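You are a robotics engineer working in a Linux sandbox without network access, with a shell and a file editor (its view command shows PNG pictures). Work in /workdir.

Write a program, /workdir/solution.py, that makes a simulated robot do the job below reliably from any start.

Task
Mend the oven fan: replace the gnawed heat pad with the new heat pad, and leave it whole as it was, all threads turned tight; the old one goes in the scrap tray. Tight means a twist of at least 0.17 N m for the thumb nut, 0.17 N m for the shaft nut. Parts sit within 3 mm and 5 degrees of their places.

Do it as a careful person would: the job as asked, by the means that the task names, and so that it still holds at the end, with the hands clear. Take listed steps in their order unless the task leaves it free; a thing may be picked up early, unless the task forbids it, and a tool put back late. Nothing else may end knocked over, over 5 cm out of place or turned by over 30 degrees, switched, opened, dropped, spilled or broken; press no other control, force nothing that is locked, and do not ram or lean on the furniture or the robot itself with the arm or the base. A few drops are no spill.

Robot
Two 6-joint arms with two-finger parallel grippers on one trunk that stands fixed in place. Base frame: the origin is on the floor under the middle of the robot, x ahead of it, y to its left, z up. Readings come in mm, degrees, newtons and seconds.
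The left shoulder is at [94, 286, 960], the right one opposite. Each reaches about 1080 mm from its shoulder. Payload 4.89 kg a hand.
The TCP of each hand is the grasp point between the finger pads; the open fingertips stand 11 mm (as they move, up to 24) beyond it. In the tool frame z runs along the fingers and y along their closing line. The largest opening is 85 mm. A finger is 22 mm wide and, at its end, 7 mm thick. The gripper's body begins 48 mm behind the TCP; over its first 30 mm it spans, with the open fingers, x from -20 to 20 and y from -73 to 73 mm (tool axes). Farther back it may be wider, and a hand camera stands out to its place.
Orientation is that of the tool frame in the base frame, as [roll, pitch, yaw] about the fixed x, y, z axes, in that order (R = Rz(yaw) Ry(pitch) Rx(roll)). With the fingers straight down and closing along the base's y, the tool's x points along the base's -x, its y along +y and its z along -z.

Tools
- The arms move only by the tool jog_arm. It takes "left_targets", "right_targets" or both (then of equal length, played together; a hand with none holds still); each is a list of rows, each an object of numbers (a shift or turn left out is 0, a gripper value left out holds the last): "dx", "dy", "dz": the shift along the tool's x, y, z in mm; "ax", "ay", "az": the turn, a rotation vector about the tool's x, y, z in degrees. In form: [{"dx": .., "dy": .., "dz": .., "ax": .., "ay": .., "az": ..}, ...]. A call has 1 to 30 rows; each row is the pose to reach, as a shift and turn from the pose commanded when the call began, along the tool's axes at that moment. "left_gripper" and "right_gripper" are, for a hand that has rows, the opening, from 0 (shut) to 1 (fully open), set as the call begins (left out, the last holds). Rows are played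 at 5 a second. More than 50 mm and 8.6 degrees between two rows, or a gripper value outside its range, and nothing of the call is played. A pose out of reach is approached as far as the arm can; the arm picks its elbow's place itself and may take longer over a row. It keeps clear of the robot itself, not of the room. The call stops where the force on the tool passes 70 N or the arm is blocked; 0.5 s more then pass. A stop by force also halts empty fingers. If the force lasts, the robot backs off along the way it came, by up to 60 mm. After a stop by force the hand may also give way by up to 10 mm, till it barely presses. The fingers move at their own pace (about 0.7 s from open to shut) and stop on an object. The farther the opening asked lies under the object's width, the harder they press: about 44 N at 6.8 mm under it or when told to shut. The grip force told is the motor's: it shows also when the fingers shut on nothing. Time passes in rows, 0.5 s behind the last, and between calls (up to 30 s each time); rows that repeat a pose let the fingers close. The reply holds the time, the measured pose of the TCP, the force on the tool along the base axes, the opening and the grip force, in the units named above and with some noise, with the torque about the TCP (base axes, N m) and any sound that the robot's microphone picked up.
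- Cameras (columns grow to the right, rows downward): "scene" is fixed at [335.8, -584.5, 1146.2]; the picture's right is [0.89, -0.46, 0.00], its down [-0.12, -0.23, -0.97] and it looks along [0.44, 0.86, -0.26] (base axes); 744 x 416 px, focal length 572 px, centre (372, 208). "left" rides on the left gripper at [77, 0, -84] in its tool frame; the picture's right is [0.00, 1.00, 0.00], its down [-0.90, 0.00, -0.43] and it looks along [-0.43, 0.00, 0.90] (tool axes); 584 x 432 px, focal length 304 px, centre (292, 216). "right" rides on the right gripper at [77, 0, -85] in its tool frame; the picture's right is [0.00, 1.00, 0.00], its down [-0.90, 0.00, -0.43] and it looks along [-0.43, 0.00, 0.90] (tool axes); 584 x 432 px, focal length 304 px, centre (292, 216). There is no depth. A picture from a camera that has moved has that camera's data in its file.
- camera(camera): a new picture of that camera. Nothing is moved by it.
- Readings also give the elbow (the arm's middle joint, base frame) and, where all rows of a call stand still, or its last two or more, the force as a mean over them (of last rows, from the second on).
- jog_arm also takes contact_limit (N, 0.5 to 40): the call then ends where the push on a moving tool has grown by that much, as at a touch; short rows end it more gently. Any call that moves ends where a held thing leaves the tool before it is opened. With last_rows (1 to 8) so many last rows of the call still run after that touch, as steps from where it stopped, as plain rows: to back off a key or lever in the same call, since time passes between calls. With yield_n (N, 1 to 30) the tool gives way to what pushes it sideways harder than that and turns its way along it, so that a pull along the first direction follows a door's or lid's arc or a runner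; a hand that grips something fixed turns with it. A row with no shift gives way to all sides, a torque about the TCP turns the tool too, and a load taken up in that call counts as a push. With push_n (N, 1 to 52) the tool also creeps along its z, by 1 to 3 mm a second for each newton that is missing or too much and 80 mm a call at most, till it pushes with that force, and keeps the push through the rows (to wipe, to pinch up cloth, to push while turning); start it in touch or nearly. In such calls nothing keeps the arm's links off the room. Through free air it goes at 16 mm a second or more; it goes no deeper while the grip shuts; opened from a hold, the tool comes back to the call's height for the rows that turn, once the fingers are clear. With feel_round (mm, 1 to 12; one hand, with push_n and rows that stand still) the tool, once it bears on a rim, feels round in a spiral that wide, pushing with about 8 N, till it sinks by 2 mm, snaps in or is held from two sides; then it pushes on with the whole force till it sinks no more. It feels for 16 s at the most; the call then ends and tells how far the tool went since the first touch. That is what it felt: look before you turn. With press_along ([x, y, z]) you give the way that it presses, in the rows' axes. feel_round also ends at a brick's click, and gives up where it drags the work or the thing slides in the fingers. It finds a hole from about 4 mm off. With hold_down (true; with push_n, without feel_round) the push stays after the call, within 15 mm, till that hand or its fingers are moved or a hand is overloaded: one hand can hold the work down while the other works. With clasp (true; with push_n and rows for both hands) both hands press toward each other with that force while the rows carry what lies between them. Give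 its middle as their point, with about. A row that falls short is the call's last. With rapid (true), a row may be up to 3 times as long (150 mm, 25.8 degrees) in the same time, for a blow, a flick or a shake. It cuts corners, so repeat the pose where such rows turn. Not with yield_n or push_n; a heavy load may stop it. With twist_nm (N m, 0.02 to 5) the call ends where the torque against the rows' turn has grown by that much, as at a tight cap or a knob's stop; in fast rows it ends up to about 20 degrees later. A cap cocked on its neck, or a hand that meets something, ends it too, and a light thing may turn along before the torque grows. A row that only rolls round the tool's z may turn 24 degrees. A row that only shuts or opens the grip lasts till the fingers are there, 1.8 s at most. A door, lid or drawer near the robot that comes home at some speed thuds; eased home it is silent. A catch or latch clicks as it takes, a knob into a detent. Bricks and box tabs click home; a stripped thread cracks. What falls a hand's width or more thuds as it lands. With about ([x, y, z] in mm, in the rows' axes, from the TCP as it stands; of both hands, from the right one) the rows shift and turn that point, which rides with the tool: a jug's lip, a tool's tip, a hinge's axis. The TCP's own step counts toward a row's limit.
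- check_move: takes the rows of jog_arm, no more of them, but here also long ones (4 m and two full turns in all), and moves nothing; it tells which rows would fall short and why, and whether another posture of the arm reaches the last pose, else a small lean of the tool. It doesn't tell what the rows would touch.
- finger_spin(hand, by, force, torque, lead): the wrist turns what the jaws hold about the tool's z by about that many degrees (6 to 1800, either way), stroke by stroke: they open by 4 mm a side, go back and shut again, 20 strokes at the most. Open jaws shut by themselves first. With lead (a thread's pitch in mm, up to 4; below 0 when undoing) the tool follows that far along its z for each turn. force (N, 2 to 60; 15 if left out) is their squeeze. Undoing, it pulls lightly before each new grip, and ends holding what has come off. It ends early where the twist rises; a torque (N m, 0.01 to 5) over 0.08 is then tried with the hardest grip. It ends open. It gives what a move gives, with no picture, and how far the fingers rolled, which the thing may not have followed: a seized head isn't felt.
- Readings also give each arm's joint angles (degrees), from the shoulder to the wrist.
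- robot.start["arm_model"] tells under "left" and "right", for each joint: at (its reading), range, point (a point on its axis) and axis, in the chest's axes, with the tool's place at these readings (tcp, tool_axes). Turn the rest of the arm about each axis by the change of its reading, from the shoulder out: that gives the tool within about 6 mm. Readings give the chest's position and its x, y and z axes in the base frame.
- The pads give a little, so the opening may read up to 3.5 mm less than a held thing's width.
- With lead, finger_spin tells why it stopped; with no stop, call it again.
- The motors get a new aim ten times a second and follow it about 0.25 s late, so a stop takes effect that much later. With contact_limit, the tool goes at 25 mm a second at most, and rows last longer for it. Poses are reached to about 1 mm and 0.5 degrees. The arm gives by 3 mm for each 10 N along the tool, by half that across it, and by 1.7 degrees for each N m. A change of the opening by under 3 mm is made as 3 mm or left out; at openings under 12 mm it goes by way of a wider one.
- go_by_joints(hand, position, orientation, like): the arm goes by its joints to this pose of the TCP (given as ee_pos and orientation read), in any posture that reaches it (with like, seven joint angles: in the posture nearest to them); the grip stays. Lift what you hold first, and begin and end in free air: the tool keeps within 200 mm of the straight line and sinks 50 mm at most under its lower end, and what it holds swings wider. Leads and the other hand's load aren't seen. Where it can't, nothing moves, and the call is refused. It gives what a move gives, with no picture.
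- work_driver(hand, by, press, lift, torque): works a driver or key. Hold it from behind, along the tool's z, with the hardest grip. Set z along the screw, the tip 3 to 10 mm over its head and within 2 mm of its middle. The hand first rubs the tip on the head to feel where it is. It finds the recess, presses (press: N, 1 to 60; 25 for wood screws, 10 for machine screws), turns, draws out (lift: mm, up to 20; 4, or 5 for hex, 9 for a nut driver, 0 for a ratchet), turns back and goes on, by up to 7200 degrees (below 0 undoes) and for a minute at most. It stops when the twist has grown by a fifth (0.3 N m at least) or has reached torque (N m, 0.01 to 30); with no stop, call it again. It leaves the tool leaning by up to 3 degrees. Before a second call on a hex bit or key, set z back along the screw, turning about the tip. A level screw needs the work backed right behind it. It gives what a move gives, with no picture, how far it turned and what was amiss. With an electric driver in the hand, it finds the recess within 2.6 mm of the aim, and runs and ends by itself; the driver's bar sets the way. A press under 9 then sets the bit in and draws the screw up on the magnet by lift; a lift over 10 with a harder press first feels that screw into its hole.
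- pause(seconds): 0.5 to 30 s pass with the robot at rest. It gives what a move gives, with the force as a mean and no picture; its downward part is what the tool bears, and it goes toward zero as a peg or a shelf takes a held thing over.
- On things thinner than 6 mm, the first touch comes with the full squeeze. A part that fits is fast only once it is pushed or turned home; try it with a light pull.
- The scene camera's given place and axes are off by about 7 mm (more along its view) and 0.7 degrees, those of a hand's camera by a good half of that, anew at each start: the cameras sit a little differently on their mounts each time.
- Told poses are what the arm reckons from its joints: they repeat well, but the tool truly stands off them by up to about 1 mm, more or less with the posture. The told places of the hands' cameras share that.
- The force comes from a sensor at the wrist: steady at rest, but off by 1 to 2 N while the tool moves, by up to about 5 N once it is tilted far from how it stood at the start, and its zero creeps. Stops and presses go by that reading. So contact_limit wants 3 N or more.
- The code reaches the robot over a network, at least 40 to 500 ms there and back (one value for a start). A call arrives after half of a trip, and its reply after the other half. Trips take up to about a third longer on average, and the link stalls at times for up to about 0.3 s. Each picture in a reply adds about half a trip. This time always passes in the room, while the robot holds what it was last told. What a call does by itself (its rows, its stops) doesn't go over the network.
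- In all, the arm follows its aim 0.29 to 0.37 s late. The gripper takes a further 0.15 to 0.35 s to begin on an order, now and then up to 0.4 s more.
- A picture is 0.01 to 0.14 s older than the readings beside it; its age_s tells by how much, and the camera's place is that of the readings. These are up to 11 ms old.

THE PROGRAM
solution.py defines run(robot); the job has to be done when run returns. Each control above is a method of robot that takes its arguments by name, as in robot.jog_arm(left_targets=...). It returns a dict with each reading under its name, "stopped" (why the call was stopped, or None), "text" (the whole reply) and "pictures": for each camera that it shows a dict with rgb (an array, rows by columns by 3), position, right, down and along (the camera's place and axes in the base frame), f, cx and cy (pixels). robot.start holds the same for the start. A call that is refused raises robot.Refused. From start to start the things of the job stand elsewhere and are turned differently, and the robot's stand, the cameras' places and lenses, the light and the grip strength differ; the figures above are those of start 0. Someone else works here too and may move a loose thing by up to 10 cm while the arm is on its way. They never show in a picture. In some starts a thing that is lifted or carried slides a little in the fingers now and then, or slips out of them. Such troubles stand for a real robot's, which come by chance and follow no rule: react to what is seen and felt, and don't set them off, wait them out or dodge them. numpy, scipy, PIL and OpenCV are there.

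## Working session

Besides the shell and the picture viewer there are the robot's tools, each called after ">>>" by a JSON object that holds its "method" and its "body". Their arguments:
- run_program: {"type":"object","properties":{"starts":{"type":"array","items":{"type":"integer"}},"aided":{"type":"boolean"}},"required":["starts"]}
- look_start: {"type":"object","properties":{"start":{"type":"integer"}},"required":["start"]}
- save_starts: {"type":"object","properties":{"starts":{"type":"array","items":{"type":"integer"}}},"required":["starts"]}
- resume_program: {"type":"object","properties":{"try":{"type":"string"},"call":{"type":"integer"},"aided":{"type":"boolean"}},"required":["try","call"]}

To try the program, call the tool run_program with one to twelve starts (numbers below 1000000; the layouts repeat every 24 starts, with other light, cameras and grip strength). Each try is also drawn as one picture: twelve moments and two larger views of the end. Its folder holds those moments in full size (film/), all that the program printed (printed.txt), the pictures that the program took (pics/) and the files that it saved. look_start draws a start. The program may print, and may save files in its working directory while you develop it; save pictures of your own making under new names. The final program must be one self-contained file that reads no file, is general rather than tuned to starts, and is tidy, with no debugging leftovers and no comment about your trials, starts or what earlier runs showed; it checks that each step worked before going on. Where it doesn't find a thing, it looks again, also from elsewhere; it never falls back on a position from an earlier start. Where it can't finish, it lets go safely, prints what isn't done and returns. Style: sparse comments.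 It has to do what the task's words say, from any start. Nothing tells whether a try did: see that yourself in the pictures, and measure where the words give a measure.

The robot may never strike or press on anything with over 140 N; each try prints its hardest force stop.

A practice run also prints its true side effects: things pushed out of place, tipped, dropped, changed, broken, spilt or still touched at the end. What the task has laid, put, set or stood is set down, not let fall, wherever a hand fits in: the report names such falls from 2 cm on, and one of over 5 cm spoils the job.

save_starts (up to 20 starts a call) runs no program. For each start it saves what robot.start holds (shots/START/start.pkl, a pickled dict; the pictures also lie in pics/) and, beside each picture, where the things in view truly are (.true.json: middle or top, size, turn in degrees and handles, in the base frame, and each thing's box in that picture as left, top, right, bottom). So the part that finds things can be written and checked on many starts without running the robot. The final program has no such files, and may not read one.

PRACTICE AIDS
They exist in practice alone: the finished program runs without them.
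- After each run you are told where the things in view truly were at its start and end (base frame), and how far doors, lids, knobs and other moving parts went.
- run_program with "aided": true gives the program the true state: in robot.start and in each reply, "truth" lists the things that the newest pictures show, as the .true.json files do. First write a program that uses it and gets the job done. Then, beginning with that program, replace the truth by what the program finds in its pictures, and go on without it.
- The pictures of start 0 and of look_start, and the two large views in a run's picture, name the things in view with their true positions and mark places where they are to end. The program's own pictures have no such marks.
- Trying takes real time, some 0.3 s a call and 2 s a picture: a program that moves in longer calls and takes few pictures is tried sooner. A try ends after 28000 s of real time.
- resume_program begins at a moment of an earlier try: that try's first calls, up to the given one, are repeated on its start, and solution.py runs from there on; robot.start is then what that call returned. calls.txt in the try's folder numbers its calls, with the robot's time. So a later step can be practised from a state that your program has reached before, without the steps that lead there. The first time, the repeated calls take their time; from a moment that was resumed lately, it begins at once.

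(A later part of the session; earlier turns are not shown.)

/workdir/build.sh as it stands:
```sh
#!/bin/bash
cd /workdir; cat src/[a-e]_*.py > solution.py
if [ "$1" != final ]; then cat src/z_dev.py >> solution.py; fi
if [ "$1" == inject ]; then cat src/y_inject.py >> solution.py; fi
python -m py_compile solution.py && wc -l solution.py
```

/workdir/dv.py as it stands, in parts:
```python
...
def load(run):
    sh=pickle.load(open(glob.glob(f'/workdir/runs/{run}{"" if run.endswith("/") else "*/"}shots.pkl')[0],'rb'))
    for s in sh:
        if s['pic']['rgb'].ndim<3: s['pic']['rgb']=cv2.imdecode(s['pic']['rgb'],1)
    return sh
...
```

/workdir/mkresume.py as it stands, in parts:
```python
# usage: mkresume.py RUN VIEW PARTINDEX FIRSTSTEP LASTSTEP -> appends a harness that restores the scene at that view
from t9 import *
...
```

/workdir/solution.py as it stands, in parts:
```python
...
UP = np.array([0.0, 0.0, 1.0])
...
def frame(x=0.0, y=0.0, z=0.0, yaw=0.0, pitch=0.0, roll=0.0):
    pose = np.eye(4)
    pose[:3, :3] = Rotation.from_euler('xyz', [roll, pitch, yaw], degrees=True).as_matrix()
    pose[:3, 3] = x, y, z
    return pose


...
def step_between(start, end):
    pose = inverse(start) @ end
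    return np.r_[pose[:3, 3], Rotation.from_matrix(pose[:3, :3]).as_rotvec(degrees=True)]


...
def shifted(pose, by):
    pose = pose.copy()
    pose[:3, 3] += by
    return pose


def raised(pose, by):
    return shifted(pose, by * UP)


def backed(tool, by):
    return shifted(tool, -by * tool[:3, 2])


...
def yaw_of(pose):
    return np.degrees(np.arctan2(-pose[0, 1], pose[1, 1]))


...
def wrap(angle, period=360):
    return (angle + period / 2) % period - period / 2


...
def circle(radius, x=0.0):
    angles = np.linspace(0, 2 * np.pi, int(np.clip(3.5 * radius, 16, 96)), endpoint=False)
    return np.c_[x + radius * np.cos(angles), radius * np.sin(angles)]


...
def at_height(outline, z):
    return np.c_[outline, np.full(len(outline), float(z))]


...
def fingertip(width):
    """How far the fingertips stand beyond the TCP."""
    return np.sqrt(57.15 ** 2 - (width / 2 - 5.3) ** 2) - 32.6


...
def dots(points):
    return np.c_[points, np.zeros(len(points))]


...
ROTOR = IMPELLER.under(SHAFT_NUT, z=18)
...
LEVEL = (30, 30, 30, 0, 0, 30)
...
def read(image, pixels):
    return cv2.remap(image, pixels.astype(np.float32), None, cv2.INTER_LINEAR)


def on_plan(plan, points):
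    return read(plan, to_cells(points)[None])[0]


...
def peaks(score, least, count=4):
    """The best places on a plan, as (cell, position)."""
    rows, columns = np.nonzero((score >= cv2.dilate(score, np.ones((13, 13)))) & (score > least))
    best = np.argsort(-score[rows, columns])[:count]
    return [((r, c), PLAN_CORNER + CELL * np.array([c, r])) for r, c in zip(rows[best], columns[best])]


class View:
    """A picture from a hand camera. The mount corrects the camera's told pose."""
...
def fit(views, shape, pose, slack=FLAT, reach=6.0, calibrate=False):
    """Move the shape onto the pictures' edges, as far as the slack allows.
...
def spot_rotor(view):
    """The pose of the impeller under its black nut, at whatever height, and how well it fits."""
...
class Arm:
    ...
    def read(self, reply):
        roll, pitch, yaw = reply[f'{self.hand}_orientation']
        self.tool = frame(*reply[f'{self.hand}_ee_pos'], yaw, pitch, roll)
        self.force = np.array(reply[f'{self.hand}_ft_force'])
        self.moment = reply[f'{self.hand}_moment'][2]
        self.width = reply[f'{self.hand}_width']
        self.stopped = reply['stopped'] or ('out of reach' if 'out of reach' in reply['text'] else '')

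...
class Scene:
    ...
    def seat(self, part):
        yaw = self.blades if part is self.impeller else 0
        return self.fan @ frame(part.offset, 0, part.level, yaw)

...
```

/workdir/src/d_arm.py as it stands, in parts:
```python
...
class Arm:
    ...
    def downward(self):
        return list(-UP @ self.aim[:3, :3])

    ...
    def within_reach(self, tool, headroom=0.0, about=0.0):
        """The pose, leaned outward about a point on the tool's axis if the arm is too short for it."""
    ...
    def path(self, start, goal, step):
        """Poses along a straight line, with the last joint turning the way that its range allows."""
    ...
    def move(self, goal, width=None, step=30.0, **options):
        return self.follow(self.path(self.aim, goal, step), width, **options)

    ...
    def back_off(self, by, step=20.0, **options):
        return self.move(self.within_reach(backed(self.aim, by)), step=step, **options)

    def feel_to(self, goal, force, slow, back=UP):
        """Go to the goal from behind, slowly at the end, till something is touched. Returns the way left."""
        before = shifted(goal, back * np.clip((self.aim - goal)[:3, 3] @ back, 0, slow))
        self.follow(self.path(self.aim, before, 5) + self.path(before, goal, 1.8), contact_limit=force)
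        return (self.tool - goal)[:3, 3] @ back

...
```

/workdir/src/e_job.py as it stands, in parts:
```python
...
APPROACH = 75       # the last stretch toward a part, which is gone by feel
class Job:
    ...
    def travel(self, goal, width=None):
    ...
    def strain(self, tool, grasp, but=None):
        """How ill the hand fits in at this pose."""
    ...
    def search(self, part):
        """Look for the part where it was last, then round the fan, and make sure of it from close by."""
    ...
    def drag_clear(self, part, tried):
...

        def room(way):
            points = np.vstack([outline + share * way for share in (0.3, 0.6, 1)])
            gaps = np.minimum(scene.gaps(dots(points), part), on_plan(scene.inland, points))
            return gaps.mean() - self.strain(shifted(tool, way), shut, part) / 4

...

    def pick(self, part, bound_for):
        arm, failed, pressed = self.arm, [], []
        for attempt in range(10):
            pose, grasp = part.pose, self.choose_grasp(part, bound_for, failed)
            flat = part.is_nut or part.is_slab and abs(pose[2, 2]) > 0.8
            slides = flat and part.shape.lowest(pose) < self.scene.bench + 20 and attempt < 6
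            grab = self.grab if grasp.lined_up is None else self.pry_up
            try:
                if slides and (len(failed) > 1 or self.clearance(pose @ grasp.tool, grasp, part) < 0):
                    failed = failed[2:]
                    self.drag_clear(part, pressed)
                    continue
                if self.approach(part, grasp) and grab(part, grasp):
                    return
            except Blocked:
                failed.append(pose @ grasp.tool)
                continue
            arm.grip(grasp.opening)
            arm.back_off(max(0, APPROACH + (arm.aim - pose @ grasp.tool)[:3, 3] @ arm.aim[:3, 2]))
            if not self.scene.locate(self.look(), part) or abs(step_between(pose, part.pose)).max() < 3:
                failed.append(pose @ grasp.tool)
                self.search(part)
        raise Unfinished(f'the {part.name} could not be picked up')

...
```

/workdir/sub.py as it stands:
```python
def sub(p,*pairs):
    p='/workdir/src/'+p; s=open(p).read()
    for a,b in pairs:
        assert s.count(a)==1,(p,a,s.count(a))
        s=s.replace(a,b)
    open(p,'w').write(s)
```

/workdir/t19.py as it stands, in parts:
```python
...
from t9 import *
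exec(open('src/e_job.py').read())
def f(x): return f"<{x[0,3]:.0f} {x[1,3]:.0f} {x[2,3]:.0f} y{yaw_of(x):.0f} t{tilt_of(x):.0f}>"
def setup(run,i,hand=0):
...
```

```bash
cd /workdir && cat > mkresume2.py <<'EOF'
# resume harness for a try that was run without the dev wrapper: mount and fan from its own pictures, maps from a dev run of the layout
from t19 import *
import base64, zlib, json
run,twin,i=sys.argv[1],sys.argv[2],int(sys.argv[3])
job,sh=setup(twin,i); sc=job.scene
ps=sorted(glob.glob(f'runs/{run}/pics/*left.png'))[1:]
cam=np.eye(4); cam[:3]=np.array([[0,1,0],[-.902,0,-.431],[-.431,0,.902],[77,0,-84]]).T
views=[]
for p in ps[1:10]:
    d={k:np.array(v) for k,v in json.load(open(p[:-3]+'json')).items()}; d['rgb']=cv2.imread(p)[:,:,::-1]
    told=np.eye(4); told[:3]=np.array([d[k] for k in ('right','down','along','position')]).T
    views.append(View(d,told@inverse(cam),85,np.eye(4)))
rotor=spot_rotor(views[0])[0]
for reach in (14,3): rotor,support,mount=fit(views,ROTOR,rotor,LEVEL,reach,calibrate=True)
print(f(rotor),support,step_between(np.eye(4),mount))
fan=frame(*raised(rotor,-110)[:3,3],yaw_of(sc.fan)); sc.fan=fan
z=fan[2,3]; o=fan[:2,3]-(868,297)
poses=[frame(*(823,462)+o,z),frame(*(748,386)+o,z,-120),sc.seat(sc.thumb_nuts[0]),frame(*(895,351)+o,z),sc.seat(sc.plate),frame(*(813,85)+o,z+4,28),sc.seat(sc.new_pad),frame(*(814,84)+o,z,28)]
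state=dict(fan=fan.tolist(),mount=mount.tolist(),poses=[p.tolist() for p in poses],fitted=[False,False,True,False,True,False,True,False],blades=float(wrap(yaw_of(rotor)-yaw_of(fan))),
  maps=[base64.b64encode(zlib.compress(np.packbits(m).tobytes())).decode() for m in (sc.bare,sc.top)])
src=open('mkresume.py').read(); tpl=src[src.index("f'''"):src.rindex("'''")+3]
pi,a,b=3,int(sys.argv[4]),int(sys.argv[5])
open('r480010.py','w').write(eval(tpl))
EOF
python mkresume2.py 042_start480010 023_start58 66 11 12 && ./build.sh && cat r480010.py >> solution.py && tail -16 solution.py | cut -c1-200
```

```text
<869 296 851 y0 t0> 0.7853683189022411 [-2.62  3.89 14.82  0.26  0.08  0.13]
1885 solution.py
        if _S.get('job'): cv2.imwrite('free.png', _S['job'].scene.bare.astype('uint8') * 155 + _S['job'].scene.top.astype('uint8') * 100)

_STATE = {'fan': [[-0.0001471495415006907, -0.9999999891735061, 0.0, 869.049967478105], [0.9999999891735061, -0.0001471495415006907, 0.0, 296.2613751151773], [0.0, 0.0, 1.0, 740.8484432855653], [0.0, 
import base64, zlib
_steps0 = Job.steps
def _steps(self):
    sc = self.scene
    sc.fan, sc.blades = np.array(_STATE['fan']), _STATE['blades']
    self.arm = self.arms[int(sc.fan[1, 3] < 0)]; self.arm.mount = np.array(_STATE['mount'])
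    for p, q, f in zip(sc.parts, _STATE['poses'], _STATE['fitted']): p.pose, p.fitted = (None if q is None else np.array(q)), f
    sc.bare, sc.top = [np.unpackbits(np.frombuffer(zlib.decompress(base64.b64decode(m)), np.uint8)).reshape(sc.bare.shape) > 0 for m in _STATE['maps']]
    part = sc.parts[3]; part.fitted = False
    def again():
        self.look(); self.search(part)
    return [('again', again)] + _steps0(self)[11:12]
Job.steps = _steps
```

```bash
cd /workdir && grep -ho "mount \[.*" runs/02[3-8]*/log.txt runs/03*/log.txt | sort -u | awk '{print}' | head -50
```

```text
mount [  0.77  -2.27 -10.68  -0.03   0.43  -0.49]
mount [  0.95  -2.37 -10.28   0.02   0.39  -0.64]
mount [ -2.19  -0.35 -10.22  -0.23  -0.16   0.02]
mount [ 0.54  5.19 -4.9  -0.24  0.05  0.27]
mount [ 0.99  3.    2.05  0.1  -0.04  0.14]
mount [ 1.1   0.32  0.85  0.13 -0.18 -0.39]
mount [ 1.22  2.98  4.29  0.86  0.14 -0.23]
mount [ 1.35 -5.33  1.13 -0.47  0.16  0.25]
mount [ 1.4  -3.47  2.04  0.05 -0.41  0.22]
mount [ 1.64  2.11 -8.06  0.34  0.22  0.06]
mount [ 1.82 -1.13 -2.89 -0.2   0.17  0.3 ]
mount [ 1.83  0.69  4.04 -0.42  0.26  0.08]
mount [ 1.94  0.63  4.11 -0.46  0.23  0.03]
mount [ 2.06 -0.2  -2.18  0.02 -0.09  0.2 ]
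mount [ 2.61  1.38 -9.82  0.49 -0.36  0.2 ]
mount [ 5.63  4.21  0.4   0.36 -0.26 -0.05]
mount [-0.6   2.44  2.96 -0.13 -0.02  0.09]
mount [-0.64 -3.23 -5.78  0.3   0.23  0.22]
mount [-0.66  3.77  1.84 -0.03 -0.04  0.51]
mount [-0.67  0.19  1.69  0.1  -0.47 -0.18]
mount [-0.68  1.1  -0.31  0.54  0.11  0.01]
mount [-0.68  2.04  0.71 -0.01  0.02 -0.04]
mount [-0.7   3.42  2.4   0.08  0.03  0.06]
mount [-0.71  0.75  0.16  0.55  0.11  0.02]
mount [-0.73  2.36  0.8  -0.37 -0.1  -0.15]
mount [-0.73 -1.21 -0.97 -0.04  0.05  0.14]
mount [-0.74  0.44  0.67 -0.52  0.03  0.18]
mount [-0.74  1.15 -0.16  0.59  0.13  0.11]
mount [-0.78  2.09  1.04 -0.39 -0.06 -0.21]
mount [-0.85  2.84 -1.88 -0.41  0.08 -0.64]
mount [-0.95  2.03  0.96 -0.42 -0.02 -0.18]
mount [-1.03  3.49  2.96  0.16  0.13  0.14]
mount [-1.06  2.66  0.34 -0.35  0.01 -0.35]
mount [-1.06  2.73  0.33 -0.33  0.02 -0.36]
mount [-1.26  4.19  2.12 -0.14 -0.03 -0.46]
mount [-1.51  0.12  5.4  -0.1  -0.01  0.11]
mount [-1.62  0.01  5.43 -0.13  0.01  0.12]
mount [-1.62 -0.09  5.6  -0.15  0.01  0.14]
mount [-1.93  1.5   4.31 -0.08  0.2   0.16]
mount [-1.93  1.84  3.89 -0.08  0.17  0.28]
mount [-1.94  2.05  3.51 -0.03  0.16  0.2 ]
mount [-2.37 -0.05  2.29 -0.07  0.11 -0.18]
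mount [-2.42 -0.02  2.31 -0.07  0.12 -0.18]
mount [-2.51  0.28  2.25  0.02  0.16 -0.26]
mount [-2.61 -3.01  1.17  0.18 -0.35  0.35]
mount [-2.74 -0.43 -3.34  0.35 -0.9  -0.13]
mount [-3.24  2.36  1.43 -0.17 -0.21 -0.05]
mount [-3.45 -1.37  2.93  0.12  0.01 -0.42]
mount [-3.51 -1.84  7.35  0.19 -0.17  0.18]
mount [-3.53  1.75 -3.02 -0.08 -0.44  0.14]
```

>>> {"method": "resume_program", "body": {"try": "042_start480010", "call": 349, "aided": true}}

```text
start 480010: the program ran to its end; ended at 1545 s after 212 calls; force stops 0; side effects: none; picture: runs/043_start480010/film.png
truly, at the start (base frame, mm): new heat pad middle [930.0, 418.0, 746.0], turned -80.0 degrees; clamp plate middle [868.0, 297.0, 831.0], turned -90.0 degrees; fan impeller middle [868.0, 297.0, 859.0], turned -90.0 degrees; thumb nut middle [868.0, 349.0, 833.0], turned -90.0 degrees; thumb nut middle [868.0, 245.0, 833.0], turned -90.0 degrees; shaft nut middle [868.0, 297.0, 877.0], turned -90.0 degrees; gnawed heat pad middle [868.0, 297.0, 816.0], turned -90.0 degrees; scrap tray top [814.0, 84.0, 744.0], turned -152.0 degrees; scrap tray middle [814.0, 84.0, 752.0], turned -152.0 degrees
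truly, at the end (base frame, mm): new heat pad middle [868.0, 296.0, 816.0], turned -90.0 degrees; clamp plate middle [869.0, 297.0, 831.0], turned -90.0 degrees; fan impeller middle [748.0, 386.0, 749.0], turned -120.0 degrees; thumb nut middle [883.0, 358.0, 747.0], turned -25.0 degrees; thumb nut middle [868.0, 245.0, 833.0], turned 169.0 degrees; shaft nut middle [823.0, 462.0, 749.0], turned 60.0 degrees; gnawed heat pad middle [813.0, 85.0, 750.0], turned -152.0 degrees; scrap tray top [814.0, 84.0, 744.0], turned -152.0 degrees; scrap tray middle [814.0, 84.0, 752.0], turned -152.0 degrees
Stopped: the thumb nut could not be picked up. Not done: fit the thumb nut.
```

```bash
cd /workdir && cut -c1-260 runs/043_start480010/log.txt | sed 's/(view[^)]*)//' | head -60; grep -n -B3 -A4 push_n runs/043_start480010/moves.txt | cut -c1-330 | head -40
```

```text
    0.0 #1    search thumb nut+52
  738.9 #7      identify  thumb nut+52 <896.0 350.3 740.8 y-0.0 t0.0> -> True <897.0 350.8 740.8 y-0.0 t0.0> 1.16 alt 0.87/t37 T[895.0, 351.0, 747.0] y-32.0 t0 z[740.0, 754.0] T[868.0, 245.0, 833.0] y169.0 t0 z[826.0, 840.0]
  760.0 #15     identify  thumb nut+52 <897.0 350.8 740.8 y-0.0 t0.0> -> True <897.0 350.9 740.8 y-0.0 t0.0> 1.13 alt 0.75/t91 T[895.0, 351.0, 747.0] y-32.0 t0 z[740.0, 754.0] T[868.0, 245.0, 833.0] y169.0 t0 z[826.0, 840.0]
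  760.0 #15   refit thumb nut+52
  760.0 #15     pick thumb nut+52 <869.0 348.3 826.8 y90.0 t0.0>
  760.0 #15       choose_grasp thumb nut+52 <869.0 348.3 826.8 y90.0 t0.0> () -> <9.5 2.6 29.9 y15.0 t165.0> w24/39 
  760.0 #15       drag_clear thumb nut+52 ()
  806.7 #20         search thumb nut+52
  821.0 #26           identify  thumb nut+52 <897.0 350.9 740.8 y-0.0 t0.0> -> True <891.7 357.0 740.8 y-0.0 t0.0> 1.11 alt 0.87/t37 T[890.0, 358.0, 747.0] y-30.0 t0 z[740.0, 754.0] T[868.0, 245.0, 833.0] y169.0 t0 z[826.0, 840.0]
  841.7 #34           identify  thumb nut+52 <891.7 357.0 740.8 y-0.0 t0.0> -> True <891.6 357.0 740.8 y-0.0 t0.0> 1.12 alt 0.70/t36 T[890.0, 358.0, 747.0] y-30.0 t0 z[740.0, 754.0] T[868.0, 245.0, 833.0] y169.0 t0 z[826.0, 840.0]
  841.7 #34       choose_grasp thumb nut+52 <869.0 348.3 826.8 y90.0 t0.0> () -> <8.5 4.9 29.9 y30.0 t165.0> w24/39 
  841.7 #34       drag_clear thumb nut+52 (<914.3 350.6 778.1 y0.0 t167.5>)
  888.8 #39         search thumb nut+52
  903.7 #45           identify  thumb nut+52 <891.6 357.0 740.8 y-0.0 t0.0> -> True <884.2 357.5 740.8 y-0.0 t0.0> 0.96 alt 0.85/t39 T[883.0, 358.0, 747.0] y-25.0 t0 z[740.0, 754.0] T[868.0, 245.0, 833.0] y169.0 t0 z[826.0, 840.0]
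  926.1 #53           identify  thumb nut+52 <884.2 357.5 740.8 y-0.0 t0.0> -> True <884.5 357.7 740.8 y-0.0 t0.0> 1.14 alt 0.74/t90 T[883.0, 358.0, 747.0] y-25.0 t0 z[740.0, 754.0] T[868.0, 245.0, 833.0] y169.0 t0 z[826.0, 840.0]
  926.1 #53       choose_grasp thumb nut+52 <869.0 348.3 826.8 y90.0 t0.0> () -> <3.7 6.3 27.6 y60.0 t150.0> w24/39 
  926.1 #53       drag_clear thumb nut+52 (<914.3 350.6 778.1 y0.0 t167.5> <909.0 362.1 777.9 y15.0 t165.4>)
  962.0 #56         search thumb nut+52
  974.3 #62           identify  thumb nut+52 <884.5 357.7 740.8 y-0.0 t0.0> -> True <879.1 358.3 741.8 y-0.6 t24.1> 0.99 alt 0.82/t31 T[883.0, 358.0, 747.0] y-25.0 t0 z[740.0, 754.0] T[868.0, 245.0, 833.0] y169.0 t0 z[826.0, 840.0]
  995.0 #70           identify  thumb nut+52 <879.1 358.3 741.8 y-0.6 t24.1> -> True <884.6 357.7 740.8 y-0.6 t0.0> 1.11 alt 0.72/t177 T[883.0, 358.0, 747.0] y-25.0 t0 z[740.0, 754.0] T[868.0, 245.0, 833.0] y169.0 t0 z[826.0, 840.0
  995.0 #70       choose_grasp thumb nut+52 <869.0 348.3 826.8 y90.0 t0.0> () -> <3.7 6.3 27.6 y60.0 t150.0> w24/39 
  995.0 #70       drag_clear thumb nut+52 (<914.3 350.6 778.1 y0.0 t167.5> <909.0 362.1 777.9 y15.0 t165.4> <884.5 366.1 777.2 y-90.0 t160.0>)
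 1036.3 #74         search thumb nut+52
 1053.7 #81           identify  thumb nut+52 <884.6 357.7 740.8 y-0.6 t0.0> -> True <884.1 357.5 740.8 y-0.6 t0.0> 0.98 alt 0.86/t36 T[883.0, 358.0, 747.0] y-25.0 t0 z[740.0, 754.0] T[868.0, 245.0, 833.0] y169.0 t0 z[826.0, 840.0]
 1074.5 #89           identify  thumb nut+52 <884.1 357.5 740.8 y-0.6 t0.0> -> True <884.6 357.6 740.8 y-0.6 t0.0> 1.15 alt 0.73/t178 T[883.0, 358.0, 747.0] y-25.0 t0 z[740.0, 754.0] T[868.0, 245.0, 833.0] y169.0 t0 z[826.0, 840.0]
 1074.5 #89       choose_grasp thumb nut+52 <869.0 348.3 826.8 y90.0 t0.0> () -> <3.7 6.3 27.6 y60.0 t150.0> w24/39 
 1074.5 #89       drag_clear thumb nut+52 (<914.3 350.6 778.1 y0.0 t167.5> <909.0 362.1 777.9 y15.0 t165.4> <884.5 366.1 777.2 y-90.0 t160.0> <884.6 369.9 775.4 y90.0 t150.0>)
 1111.8 #92         search thumb nut+52
 1124.1 #98           identify  thumb nut+52 <884.6 357.6 740.8 y-0.6 t0.0> -> True <884.0 357.5 740.8 y-0.6 t0.0> 0.96 alt 0.83/t38 T[883.0, 358.0, 747.0] y-25.0 t0 z[740.0, 754.0] T[868.0, 245.0, 833.0] y169.0 t0 z[826.0, 840.0]
 1144.5 #106          identify  thumb nut+52 <884.0 357.5 740.8 y-0.6 t0.0> -> True <883.8 357.7 740.2 y-0.6 t2.2> 1.13 alt 0.74/t30 T[883.0, 358.0, 747.0] y-25.0 t0 z[740.0, 754.0] T[868.0, 245.0, 833.0] y169.0 t0 z[826.0, 840.0]
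 1144.5 #106      choose_grasp thumb nut+52 <869.0 348.3 826.8 y90.0 t0.0> () -> <3.7 6.3 31.6 y60.0 t150.0> w24/39 
 1144.5 #106      drag_clear thumb nut+52 (<914.3 350.6 778.1 y0.0 t167.5> <909.0 362.1 777.9 y15.0 t165.4> <884.5 366.1 777.2 y-90.0 t160.0> <884.6 369.9 775.4 y90.0 t150.0> <896.8 364.8 777.3 y-150.0 t160.5>)
 1186.4 #110        search thumb nut+52
 1205.1 #117          identify  thumb nut+52 <883.8 357.7 740.2 y-0.6 t2.2> -> True <884.2 357.4 740.8 y-0.6 t0.0> 0.96 alt 0.89/t28 T[883.0, 358.0, 747.0] y-25.0 t0 z[740.0, 754.0] T[868.0, 245.0, 833.0] y169.0 t0 z[826.0, 840.0]
 1225.4 #125          identify  thumb nut+52 <884.2 357.4 740.8 y-0.6 t0.0> -> True <884.6 357.4 740.8 y-0.6 t0.0> 1.12 alt 0.72/t31 T[883.0, 358.0, 747.0] y-25.0 t0 z[740.0, 754.0] T[868.0, 245.0, 833.0] y169.0 t0 z[826.0, 840.0]
 1225.4 #125      choose_grasp thumb nut+52 <869.0 348.3 826.8 y90.0 t0.0> () -> <3.7 6.3 27.6 y60.0 t150.0> w24/39 
 1267.4 #132      locate view51 thumb nut+52 -> False <884.6 357.4 740.8 y-0.6 t0.0> 0.00 T[883.0, 358.0, 747.0] y-25.0 t0 z[740.0, 754.0] T[868.0, 245.0, 833.0] y169.0 t0 z[826.0, 840.0]
 1267.4 #132      search thumb nut+52
 1284.2 #139        identify  thumb nut+52 <884.6 357.4 740.8 y-0.6 t0.0> -> True <884.1 357.6 740.8 y-0.6 t0.0> 0.96 alt 0.84/t42 T[883.0, 358.0, 747.0] y-25.0 t0 z[740.0, 754.0] T[868.0, 245.0, 833.0] y169.0 t0 z[826.0, 840.0]
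 1305.5 #147        identify  thumb nut+52 <884.1 357.6 740.8 y-0.6 t0.0> -> True <884.6 357.6 740.8 y-0.6 t0.0> 1.12 alt 0.72/t31 T[883.0, 358.0, 747.0] y-25.0 t0 z[740.0, 754.0] T[868.0, 245.0, 833.0] y169.0 t0 z[826.0, 840.0]
 1305.5 #147      choose_grasp thumb nut+52 <869.0 348.3 826.8 y90.0 t0.0> (<888.4 363.7 768.5 y59.4 t150.0>) -> <3.7 6.3 27.6 y-120.0 t150.0> w24/39 
 1338.1 #149      locate view59 thumb nut+52 -> True <884.8 358.0 740.8 y-0.6 t0.0> 1.14 T[883.0, 358.0, 747.0] y-25.0 t0 z[740.0, 754.0] T[868.0, 245.0, 833.0] y169.0 t0 z[826.0, 840.0]
 1342.8 #153      locate view60 thumb nut+52 -> True <885.0 358.5 740.8 y-0.6 t0.0> 1.13 T[883.0, 358.0, 747.0] y-25.0 t0 z[740.0, 754.0] T[868.0, 245.0, 833.0] y169.0 t0 z[826.0, 840.0]
 1342.8 #153      search thumb nut+52
 1355.2 #159        identify  thumb nut+52 <885.0 358.5 740.8 y-0.6 t0.0> -> True <884.4 357.7 740.8 y-0.6 t0.0> 0.95 alt 0.82/t37 T[883.0, 358.0, 747.0] y-25.0 t0 z[740.0, 754.0] T[868.0, 245.0, 833.0] y169.0 t0 z[826.0, 840.0]
 1376.3 #167        identify  thumb nut+52 <884.4 357.7 740.8 y-0.6 t0.0> -> True <883.8 357.5 740.2 y-0.6 t2.5> 1.11 alt 0.76/t34 T[883.0, 358.0, 747.0] y-25.0 t0 z[740.0, 754.0] T[868.0, 245.0, 833.0] y169.0 t0 z[826.0, 840.0]
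 1376.3 #167      choose_grasp thumb nut+52 <869.0 348.3 826.8 y90.0 t0.0> (<888.4 363.7 768.5 y59.4 t150.0> <888.4 363.9 768.5 y-120.6 t150.0>) -> <-8.5 8.5 28.0 y135.0 t135.0> w24/39 
 1419.5 #174      locate view69 thumb nut+52 -> False <883.8 357.5 740.2 y-0.6 t2.5> 0.00 T[868.0, 245.0, 833.0] y169.0 t0 z[826.0, 840.0]
 1419.5 #174      search thumb nut+52
 1438.5 #181        identify  thumb nut+52 <883.8 357.5 740.2 y-0.6 t2.5> -> True <884.1 357.6 740.8 y-0.6 t0.0> 0.96 alt 0.82/t41 T[883.0, 358.0, 747.0] y-25.0 t0 z[740.0, 754.0] T[868.0, 245.0, 833.0] y169.0 t0 z[826.0, 840.0]
 1459.0 #189        identify  thumb nut+52 <884.1 357.6 740.8 y-0.6 t0.0> -> True <884.6 357.7 740.8 y-0.6 t0.0> 1.14 alt 0.73/t177 T[883.0, 358.0, 747.0] y-25.0 t0 z[740.0, 754.0] T[868.0, 245.0, 833.0] y169.0 t0 z[826.0, 840.0]
 1459.0 #189      choose_grasp thumb nut+52 <869.0 348.3 826.8 y90.0 t0.0> (<888.4 363.7 768.5 y59.4 t150.0> <888.4 363.9 768.5 y-120.6 t150.0> <876.6 366.5 768.5 y134.4 t136.1>) -> <-2.9 10.9 27.6 y-75.0 t150.0> w24/39 
 1496.1 #195      locate view78 thumb nut+52 -> False <884.6 357.7 740.8 y-0.6 t0.0> 0.00 T[868.0, 245.0, 833.0] y169.0 t0 z[826.0, 840.0]
 1496.1 #195      search thumb nut+52
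 1508.2 #201        identify  thumb nut+52 <884.6 357.7 740.8 y-0.6 t0.0> -> True <878.4 359.8 742.9 y-3.1 t29.0> 0.96 alt 0.87/t42 T[883.0, 358.0, 747.0] y-25.0 t0 z[740.0, 754.0] T[868.0, 245.0, 833.0] y169.0 t0 z[826.0, 840.0]
 1529.5 #209        identify  thumb nut+52 <878.4 359.8 742.9 y-3.1 t29.0> -> True <884.4 357.7 740.8 y-3.1 t0.0> 1.14 alt 0.72/t179 T[883.0, 358.0, 747.0] y-25.0 t0 z[740.0, 754.0] T[868.0, 245.0, 833.0] y169.0 t0 z[826.0, 840.0]
 1529.5 #209    pick RAISED Unfinished('the thumb nut could not be picked up')
 1529.5 #209  refit RAISED Unfinished('the thumb nut could not be picked up')
 1529.5 #209  withdraw
 1545.4 #212  cpu 522
7-  760.0 #14 jog_arm n=14 [-60.14  59.91   0.14  -0.    -0.05  90.01] {'left_gripper': 1.0} [935.6, 396.7, 871.1] [-179.8, -0.1, 49.3] [0.4, -1.1, 0.9] [0.14, 0.07, 0.0] 85.0 
8-  795.4 #16 jog_arm n=19 [ -38.84   26.3    19.59    8.11    4.92 -130.52] {'left_gripper': 0.0} [931.0, 349.7, 851.6] [179.3, -7.6, -179.8] [0.3, -1.5, 0.8] [0.23, 0.02, -0.04] 0.0 
9-  801.1 #17 jog_arm n=24 [ 6.22 -0.33 77.8   0.28  4.97  0.12] {'contact_limit': 4} [914.9, 350.9, 777.7] [179.3, -12.6, -179.8] [0.5, -1.4, 1.7] [0.17, 0.05, -0.04] 0.0 stopped in row 24 (left hand): the force on the tool changed by as much as was asked; the commanded pose now lies on the row's line, as far along as the tool 
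10:  804.1 #18 jog_arm n=12 [-6.97 35.3  -1.13 -0.    0.   -0.  ] {'push_n': 7, 'press_along': [np.float64(-0.21814324139654256), np.float64(-0.0119227758957372), np.float64(0.9758439289394334)]} [921.7, 384.5, 766.7] [179.4, -12.5, -179.9] [-0.8, -3.3, 6.2] [-0.01, 0.01, -0.03] 0.0 
11-  805.0 #19 jog_arm n=1 [ 0.87  0.04 -3.9   0.   -0.   -0.  ] {} [921.9, 386.4, 767.6] [179.3, -12.6, -179.8] [1.0, -0.9, 0.8] [0.11, 0.1, -0.03] 0.0 
12-  806.7 #20 jog_arm n=5 [  0.    -0.   -83.91  -0.7   -6.46  -0.23] {} [940.0, 384.6, 849.9] [178.7, -6.1, -179.8] [0.3, -1.1, 0.2] [0.16, 0.04, -0.03] 0.0 
13-  811.9 #21 jog_arm n=17 [  30.     22.75 -118.2    -5.32   -5.27  115.62] {'left_gripper': 1.0} [922.7, 405.0, 970.7] [179.9, -0.2, 64.7] [0.6, -0.9, 0.4] [0.12, 0.07, 0.0] 84.7 
14-  816.5 #23 jog_arm n=18 [ -89.91  -52.03   -0.17    0.08   -0.01 -119.93] {'left_gripper': 1.0} [837.2, 346.1, 971.2] [179.9, 0.0, -175.7] [0.9, -0.5, 0.5] [0.08, 0.14, -0.03] 84.7 
--
19-  841.7 #33 jog_arm n=14 [-60.07  60.02  -0.11  -0.02   0.07  90.06] {'left_gripper': 1.0} [930.1, 402.7, 870.5] [-179.6, -0.1, 49.8] [0.4, -1.2, 0.8] [0.17, 0.06, 0.0] 84.7 
20-  877.5 #35 jog_arm n=21 [ -28.65   19.87   20.25   12.88    1.46 -144.36] {'left_gripper': 0.0} [926.9, 367.9, 850.4] [-178.1, -9.7, -165.5] [1.1, -0.7, 0.5] [0.1, 0.16, -0.03] 0.0 
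21-  883.2 #36 jog_arm n=24 [ 5.89  1.2  77.65 -0.81  4.91 -0.3 ] {'contact_limit': 4} [910.1, 361.9, 777.3] [-179.1, -14.2, -165.3] [0.0, -0.9, 1.7] [0.13, -0.01, -0.04] 0.0 stopped in row 24 (left hand): the force on the tool changed by as much as was asked; the commanded pose now lies on the row's line, as far along as the to
22:  886.3 #37 jog_arm n=12 [-15.27  32.31  -4.37   0.     0.    -0.  ] {'push_n': 7, 'press_along': [np.float64(-0.24530738587880252), np.float64(0.015227385727271996), np.float64(0.9693257518281565)]} [916.8, 395.7, 766.8] [-178.9, -14.2, -165.4] [-0.6, -5.4, 7.9] [0.15, 0.0, -0.06] 0.0 
23-  887.2 #38 jog_arm n=1 [ 0.98 -0.07 -3.88 -0.   -0.   -0.  ] {} [916.6, 397.3, 767.5] [-179.1, -14.2, -165.3] [0.4, -1.5, 0.7] [0.23, 0.03, -0.05] 0.0 
24-  888.8 #39 jog_arm n=5 [  0.     0.   -80.4    0.71  -5.95   0.27] {} [935.7, 403.9, 846.3] [-178.6, -8.6, -165.4] [0.5, -1.1, 0.0] [0.17, 0.08, -0.04] 0.0 
25-  894.5 #40 jog_arm n=19 [  33.86    8.8  -121.82  -10.28   -2.67  129.49] {'left_gripper': 1.0} [918.1, 411.9, 971.5] [-179.9, -0.1, 65.0] [0.2, -1.1, 0.1] [0.16, 0.04, -0.01] 85.0 
26-  899.2 #42 jog_arm n=18 [ -90.25  -52.22    0.18    0.01   -0.05 -119.97] {'left_gripper': 1.0} [832.4, 352.3, 972.1] [-179.7, 0.1, -175.3] [1.0, -0.4, 0.9] [0.05, 0.14, -0.02] 85.0 
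```

```bash
cd /workdir && cat > /tmp/e.py <<'EOF'
import sys; sys.path.insert(0,'/workdir')
from sub import sub
s=open('/workdir/src/e_job.py').read()
old=s[s.index('        def room(way):'):s.index('    def pick(self')]
new='''        def dragged(way):
            return arm.within_reach(shifted(tool, way), 40, fingertip(0))

        def room(way):
            points = np.vstack([outline + share * way for share in (0.15, 0.3, 0.6, 1)])
            gaps = np.minimum(scene.gaps(dots(points), part), on_plan(scene.inland, points))
            return gaps.mean() + min(0, gaps.min()) - self.strain(dragged(way), shut, part) / 8

        if tool is not None:
            tried.append(tool)
            way = max(at_height(circle(36), 0), key=room)
            self.travel(arm.within_reach(backed(tool, APPROACH)), 0)
            if arm.feel_to(raised(tool, -3), 4, 20, -tool[:3, 2]) < 20:
                end = raised(dragged(way), arm.aim[2, 3] - tool[2, 3])
                arm.move(end, step=3, push_n=7, press_along=arm.downward)
            arm.back_off(max(20, APPROACH + (arm.aim - tool)[:3, 3] @ tool[:3, 2]))
            self.search(part)

'''
sub('e_job.py',(old,new))
sub('d_arm.py',('return list(-UP @ self.aim[:3, :3])','return (-UP @ self.aim[:3, :3]).tolist()'))
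EOF
python /tmp/e.py && ./build.sh && cat r480010.py >> solution.py
```

```text
1888 solution.py
```

>>> {"method": "resume_program", "body": {"try": "042_start480010", "call": 349, "aided": true}}

```text
start 480010: the program ran to its end; ended at 1382 s after 191 calls; force stops 0; side effects: none; picture: runs/044_start480010/film.png
truly, at the start (base frame, mm): new heat pad middle [930.0, 418.0, 746.0], turned -80.0 degrees; clamp plate middle [868.0, 297.0, 831.0], turned -90.0 degrees; fan impeller middle [868.0, 297.0, 859.0], turned -90.0 degrees; thumb nut middle [868.0, 349.0, 833.0], turned -90.0 degrees; thumb nut middle [868.0, 245.0, 833.0], turned -90.0 degrees; shaft nut middle [868.0, 297.0, 877.0], turned -90.0 degrees; gnawed heat pad middle [868.0, 297.0, 816.0], turned -90.0 degrees; scrap tray top [814.0, 84.0, 744.0], turned -152.0 degrees; scrap tray middle [814.0, 84.0, 752.0], turned -152.0 degrees
truly, at the end (base frame, mm): new heat pad middle [868.0, 296.0, 816.0], turned -90.0 degrees; clamp plate middle [869.0, 297.0, 831.0], turned -90.0 degrees; fan impeller middle [748.0, 386.0, 749.0], turned -120.0 degrees; thumb nut middle [868.0, 349.0, 833.0], turned -28.0 degrees; thumb nut middle [868.0, 245.0, 833.0], turned 169.0 degrees; shaft nut middle [823.0, 462.0, 749.0], turned 60.0 degrees; gnawed heat pad middle [813.0, 85.0, 750.0], turned -152.0 degrees; scrap tray top [814.0, 84.0, 744.0], turned -152.0 degrees; scrap tray middle [814.0, 84.0, 752.0], turned -152.0 degrees
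The thumb nut is tight at 0.31 N m.
The heat pad is replaced and the fan is whole again.
```

```bash
cd /workdir && cut -c1-230 runs/044_start480010/log.txt | sed 's/(view[^)]*)//; s/T\[868.0, 245.*//' | head -70; grep -n -B2 -A1 push_n runs/044_start480010/moves.txt | cut -c1-300 | head -40
```

```text
    0.0 #1    search thumb nut+52
  738.9 #7      identify  thumb nut+52 <896.0 350.3 740.8 y-0.0 t0.0> -> True <896.8 350.6 740.8 y0.0 t0.0> 1.18 alt 0.87/t43 T[895.0, 351.0, 747.0] y-32.0 t0 z[740.0, 754.0] 
  760.2 #15     identify  thumb nut+52 <896.8 350.6 740.8 y0.0 t0.0> -> True <897.0 350.8 740.8 y-0.0 t0.0> 1.09 alt 0.72/t30 T[895.0, 351.0, 747.0] y-32.0 t0 z[740.0, 754.0] 
  760.2 #15   refit thumb nut+52
  760.2 #15     pick thumb nut+52 <869.0 348.3 826.8 y90.0 t0.0>
  760.2 #15       choose_grasp thumb nut+52 <869.0 348.3 826.8 y90.0 t0.0> () -> <9.5 2.6 29.9 y15.0 t165.0> w24/39 
  760.2 #15       drag_clear thumb nut+52 ()
  805.6 #19         search thumb nut+52
  820.1 #25           identify  thumb nut+52 <897.0 350.8 740.8 y-0.0 t0.0> -> True <895.6 350.7 740.8 y-0.0 t0.0> 1.15 alt 0.82/t38 T[894.0, 351.0, 747.0] y-27.0 t0 z[740.0, 754.0] 
  840.8 #33           identify  thumb nut+52 <895.6 350.7 740.8 y-0.0 t0.0> -> True <895.7 350.8 740.8 y-0.0 t0.0> 1.08 alt 0.71/t178 T[894.0, 351.0, 747.0] y-27.0 t0 z[740.0, 754.0] 
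  840.8 #33       choose_grasp thumb nut+52 <869.0 348.3 826.8 y90.0 t0.0> () -> <9.5 2.6 29.9 y15.0 t165.0> w24/39 
  840.8 #33       drag_clear thumb nut+52 (<914.3 350.6 778.1 y0.0 t167.5>)
  886.8 #37         search thumb nut+52
  901.6 #43           identify  thumb nut+52 <895.7 350.8 740.8 y-0.0 t0.0> -> True <895.3 350.8 740.8 y-0.0 t0.0> 1.14 alt 0.84/t40 T[894.0, 351.0, 747.0] y-29.0 t0 z[740.0, 754.0] 
  922.4 #51           identify  thumb nut+52 <895.3 350.8 740.8 y-0.0 t0.0> -> True <895.5 350.4 740.8 y-0.0 t0.0> 1.10 alt 0.72/t179 T[894.0, 351.0, 747.0] y-29.0 t0 z[740.0, 754.0] 
  922.4 #51       choose_grasp thumb nut+52 <869.0 348.3 826.8 y90.0 t0.0> () -> <9.5 2.6 29.9 y15.0 t165.0> w24/39 
  922.4 #51       drag_clear thumb nut+52 (<914.3 350.6 778.1 y0.0 t167.5> <912.8 356.5 777.9 y14.6 t165.5>)
  965.4 #55         search thumb nut+52
  977.7 #61           identify  thumb nut+52 <895.5 350.4 740.8 y-0.0 t0.0> -> True <891.2 348.3 740.8 y-0.0 t0.0> 1.08 alt 0.88/t35 T[890.0, 349.0, 747.0] y-32.0 t0 z[740.0, 754.0] 
  998.6 #69           identify  thumb nut+52 <891.2 348.3 740.8 y-0.0 t0.0> -> True <891.5 348.4 740.8 y-0.0 t0.0> 1.13 alt 0.71/t178 T[890.0, 349.0, 747.0] y-32.0 t0 z[740.0, 754.0] 
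  998.6 #69       choose_grasp thumb nut+52 <869.0 348.3 826.8 y90.0 t0.0> () -> <4.8 8.3 28.6 y60.0 t150.0> w24/39 
  998.6 #69       drag_clear thumb nut+52 (<914.3 350.6 778.1 y0.0 t167.5> <912.8 356.5 777.9 y14.6 t165.5> <911.5 360.5 777.7 y-150.1 t163.5>)
 1039.7 #73         search thumb nut+52
 1057.2 #80           identify  thumb nut+52 <891.5 348.4 740.8 y-0.0 t0.0> -> True <891.4 348.3 740.8 y-0.0 t0.0> 1.03 alt 0.85/t45 T[890.0, 349.0, 747.0] y-32.0 t0 z[740.0, 754.0] 
 1078.2 #88           identify  thumb nut+52 <891.4 348.3 740.8 y-0.0 t0.0> -> True <891.5 348.4 740.8 y-0.0 t0.0> 1.10 alt 0.73/t178 T[890.0, 349.0, 747.0] y-32.0 t0 z[740.0, 754.0] 
 1078.2 #88       choose_grasp thumb nut+52 <869.0 348.3 826.8 y90.0 t0.0> () -> <4.8 8.3 28.6 y60.0 t150.0> w24/39 
 1078.2 #88       drag_clear thumb nut+52 (<914.3 350.6 778.1 y0.0 t167.5> <912.8 356.5 777.9 y14.6 t165.5> <911.5 360.5 777.7 y-150.1 t163.5> <891.5 360.5 775.4 y90.0 t150.0>)
 1114.3 #91         search thumb nut+52
 1126.9 #97           identify  thumb nut+52 <891.5 348.4 740.8 y-0.0 t0.0> -> True <891.6 348.1 740.8 y-0.0 t0.0> 1.05 alt 0.85/t44 T[890.0, 349.0, 747.0] y-32.0 t0 z[740.0, 754.0] 
 1147.4 #105          identify  thumb nut+52 <891.6 348.1 740.8 y-0.0 t0.0> -> True <891.4 348.4 740.8 y-0.0 t0.0> 1.12 alt 0.71/t86 T[890.0, 349.0, 747.0] y-32.0 t0 z[740.0, 754.0] 
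 1147.4 #105      choose_grasp thumb nut+52 <869.0 348.3 826.8 y90.0 t0.0> () -> <4.8 8.3 28.6 y60.0 t150.0> w24/39 
 1147.4 #105      drag_clear thumb nut+52 (<914.3 350.6 778.1 y0.0 t167.5> <912.8 356.5 777.9 y14.6 t165.5> <911.5 360.5 777.7 y-150.1 t163.5> <891.5 360.5 775.4 y90.0 t150.0> <891.5 360.5 775.4 y-90.0 t150.0>)
 1193.6 #110        search thumb nut+52
 1209.3 #116          identify  thumb nut+52 <891.4 348.4 740.8 y-0.0 t0.0> -> True <956.0 368.0 740.8 y-0.0 t0.0> 1.19 alt 0.86/t38 T[955.0, 368.0, 747.0] y-38.0 t0 z[740.0, 754.0] 
 1229.5 #124          identify  thumb nut+52 <956.0 368.0 740.8 y-0.0 t0.0> -> True <956.0 368.1 740.8 y-0.0 t0.0> 1.06 alt 0.68/t179 T[955.0, 368.0, 747.0] y-38.0 t0 z[740.0, 754.0] 
 1229.5 #124      choose_grasp thumb nut+52 <869.0 348.3 826.8 y90.0 t0.0> () -> <0.0 0.0 27.2 y-135.0 t180.0> w24/39 
 1241.7 #126      locate view50 thumb nut+52 -> True <956.4 368.4 740.8 y-0.0 t0.0> 1.09 T[955.0, 368.0, 747.0] y-38.0 t0 z[740.0, 754.0] 
 1245.1 #128      locate view51 thumb nut+52 -> True <956.5 368.5 740.8 y-0.0 t0.0> 1.18 T[955.0, 368.0, 747.0] y-38.0 t0 z[740.0, 754.0] 
 1248.1 #130      locate view52 thumb nut+52 -> True <956.3 368.6 740.8 y-0.0 t0.0> 1.14 T[955.0, 368.0, 747.0] y-38.0 t0 z[740.0, 754.0] 
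 1249.9 #132      take thumb nut+52 <956.8 368.2 740.8 y-0.0 t0.0> 24 -> None [ -0.02   0.41 -27.35  -0.07  -0.17 135.  ] w24.8 T[955.0, 368.0, 747.0] y-37.0 t0 z[740.0, 754.0] 
 1251.7 #133    slip_over thumb nut+52
 1251.7 #133      carry 113 high 9 rows, swing -140 -139
 1254.4 #135      check_hold -> False [ -0.02   0.41 -27.35  -0.07  -0.17 135.  ] <868.8 349.1 851.1 y0.0 t0.1> T[868.0, 349.0, 858.0] y-37.0 t0 z[850.0, 865.0] 
 1257.5 #136      release
 1258.8 #137    screw_down thumb nut+52
 1360.5 #177         >> stopped in row 6 (left hand): the torque grew by the amount asked; the commanded pose is now the measured one [868.5, 347.3, 854.8] [-0.3, -0.7, 1.4] [0.11, -0.03, -0.03] 23.1
 1363.9 #179        tighten thumb nut+52
 1372.8 #186      tighten thumb nut+52 -> 0.31 felt [-0.31  0.38]
 1374.1 #188    seat_error thumb nut+52 -> (0.14 0.27 0.00) T[868.0, 349.0, 833.0] y-28.0 t0 z[826.0, 840.0] 
 1374.1 #188  withdraw
 1382.3 #191  cpu 326
8-  795.6 #16 jog_arm n=19 [ -38.62   26.25   19.62    8.1     4.92 -130.44] {'left_gripper': 0.0} [930.5, 349.8, 851.1] [179.3, -7.6, -179.8] [0.5, -1.4, 0.8] [0.2, 0.05, -0.04] 0.0 
9-  801.2 #17 jog_arm n=24 [ 6.09 -0.38 77.63  0.28  4.97  0.12] {'contact_limit': 4} [914.8, 350.0, 777.7] [179.4, -12.3, -179.9] [0.5, -0.9, 1.9] [0.14, 0.03, -0.02] 0.0 stopped in row 24 (left hand): the force on the tool changed by as much as was asked; the commanded pose now lies on the row's l
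10:  804.1 #18 jog_arm n=11 [-30.54   9.65  -7.03  -0.52  -6.75  -0.25] {'push_n': 7, 'press_along': [-0.21303038627497656, -0.010231410327219356, 0.9769920024064938]} [947.0, 359.8, 765.9] [179.0, -5.9, -179.8] [-3.0, -1.1, 6.9] [0.02, 0.01, -0.01] 0.0 
11-  805.6 #19 jog_arm n=4 [ -0.    -0.   -79.88  -0.23  -2.99  -0.08] {} [955.1, 359.0, 841.4] [178.4, -3.0, -179.8] [0.9, -0.9, -0.1] [0.14, 0.12, 0.0] 0.0 
--
19-  876.8 #34 jog_arm n=21 [ -27.24   16.84   20.33   13.72   -0.57 -144.09] {'left_gripper': 0.0} [929.8, 365.1, 851.1] [-176.5, -9.7, -166.3] [0.1, -1.0, 1.0] [0.13, -0.01, -0.04] 0.0 
20-  882.5 #35 jog_arm n=24 [ 5.33  0.86 77.92 -0.63  4.46 -0.41] {'contact_limit': 4} [913.8, 357.1, 777.7] [-177.1, -13.9, -166.1] [0.0, -1.0, 1.9] [0.16, -0.02, -0.04] 0.0 stopped in row 24 (left hand): the force on the tool changed by as much as was asked; the commanded pose now lies on the row'
21:  885.3 #36 jog_arm n=11 [-30.79   5.02  -8.4    0.92  -6.09   0.54] {'push_n': 7, 'press_along': [-0.24022804247726373, 0.04911140078396346, 0.9694733404898656]} [943.3, 369.4, 766.2] [-176.2, -8.2, -166.4] [-3.9, -1.9, 7.3] [0.18, 0.03, -0.01] 0.0 
22-  886.8 #37 jog_arm n=4 [  0.     0.   -78.02   0.47  -3.46   0.3 ] {} [953.4, 377.1, 840.4] [-175.9, -4.4, -166.4] [1.0, -0.8, -0.2] [0.12, 0.13, -0.02] 0.0 
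--
30-  955.3 #52 jog_arm n=6 [-21.65  11.22  21.21  -1.34 -12.72  20.  ] {'left_gripper': 0.0} [928.2, 372.1, 849.3] [176.3, 12.3, 29.2] [-0.6, -1.7, 0.9] [0.26, -0.1, -0.04] 0.0 
31-  961.0 #53 jog_arm n=24 [-4.49 -2.59 77.55  1.78 -4.09 -0.58] {'contact_limit': 4} [911.9, 361.0, 777.0] [178.3, 16.1, 29.6] [0.3, -1.0, 1.4] [0.21, 0.04, -0.08] 0.0 stopped in row 24 (left hand): the force on the tool changed by as much as was asked; the commanded pose now lies on the row's lin
32:  963.9 #54 jog_arm n=11 [30.2   8.45 -9.04 -2.76  6.09  1.13] {'push_n': 7, 'press_along': [0.27731465330237776, -0.02850270889912547, 0.9603562769353848]} [944.1, 369.3, 766.7] [175.2, 10.4, 28.8] [-2.9, -3.2, 6.7] [0.23, 0.07, -0.06] 0.0 
33-  965.4 #55 jog_arm n=4 [  0.    -0.   -76.54  -1.14   2.74   0.44] {} [952.8, 381.0, 838.7] [174.3, 7.4, 28.7] [0.5, -1.7, 0.5] [0.25, 0.07, -0.03] 0.0 
--
64- 1185.0 #107 jog_arm n=3 [  0.56   0.09   2.71   0.83   1.87 -15.23] {'left_gripper': 0.0} [919.0, 383.2, 843.3] [-172.9, -21.5, -138.1] [0.1, -2.1, 0.4] [0.29, 0.02, -0.1] 0.0 
65- 1189.5 #108 jog_arm n=24 [ 4.57  4.13 77.45 -2.96  4.3  -1.72] {'contact_limit': 4} [902.2, 361.6, 783.5] [-176.4, -26.2, -136.9] [2.1, -1.8, 0.2] [0.32, 0.01, -0.13] 0.0 stopped in row 19 (left hand): the force on the tool changed by as much as was asked; the commanded pose now lies on the row'
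66: 1192.2 #109 jog_arm n=10 [-21.57 -14.61 -10.55   3.93  -5.49   2.05] {'push_n': 7, 'press_along': [-0.44150585279174515, 0.05633931918387561, 0.895487835240955]} [929.9, 367.8, 768.3] [-172.1, -20.6, -138.3] [-1.0, -1.6, 0.9] [0.26, -0.12, -0.01] 0.0 
67- 1193.6 #110 jog_arm n=4 [ -0.     0.   -69.4    1.87  -2.75   1.09] {} [941.7, 391.0, 832.4] [-169.9, -17.5, -138.9] [0.0, -1.7, 0.6] [0.27, -0.01, -0.06] 0.0 
```

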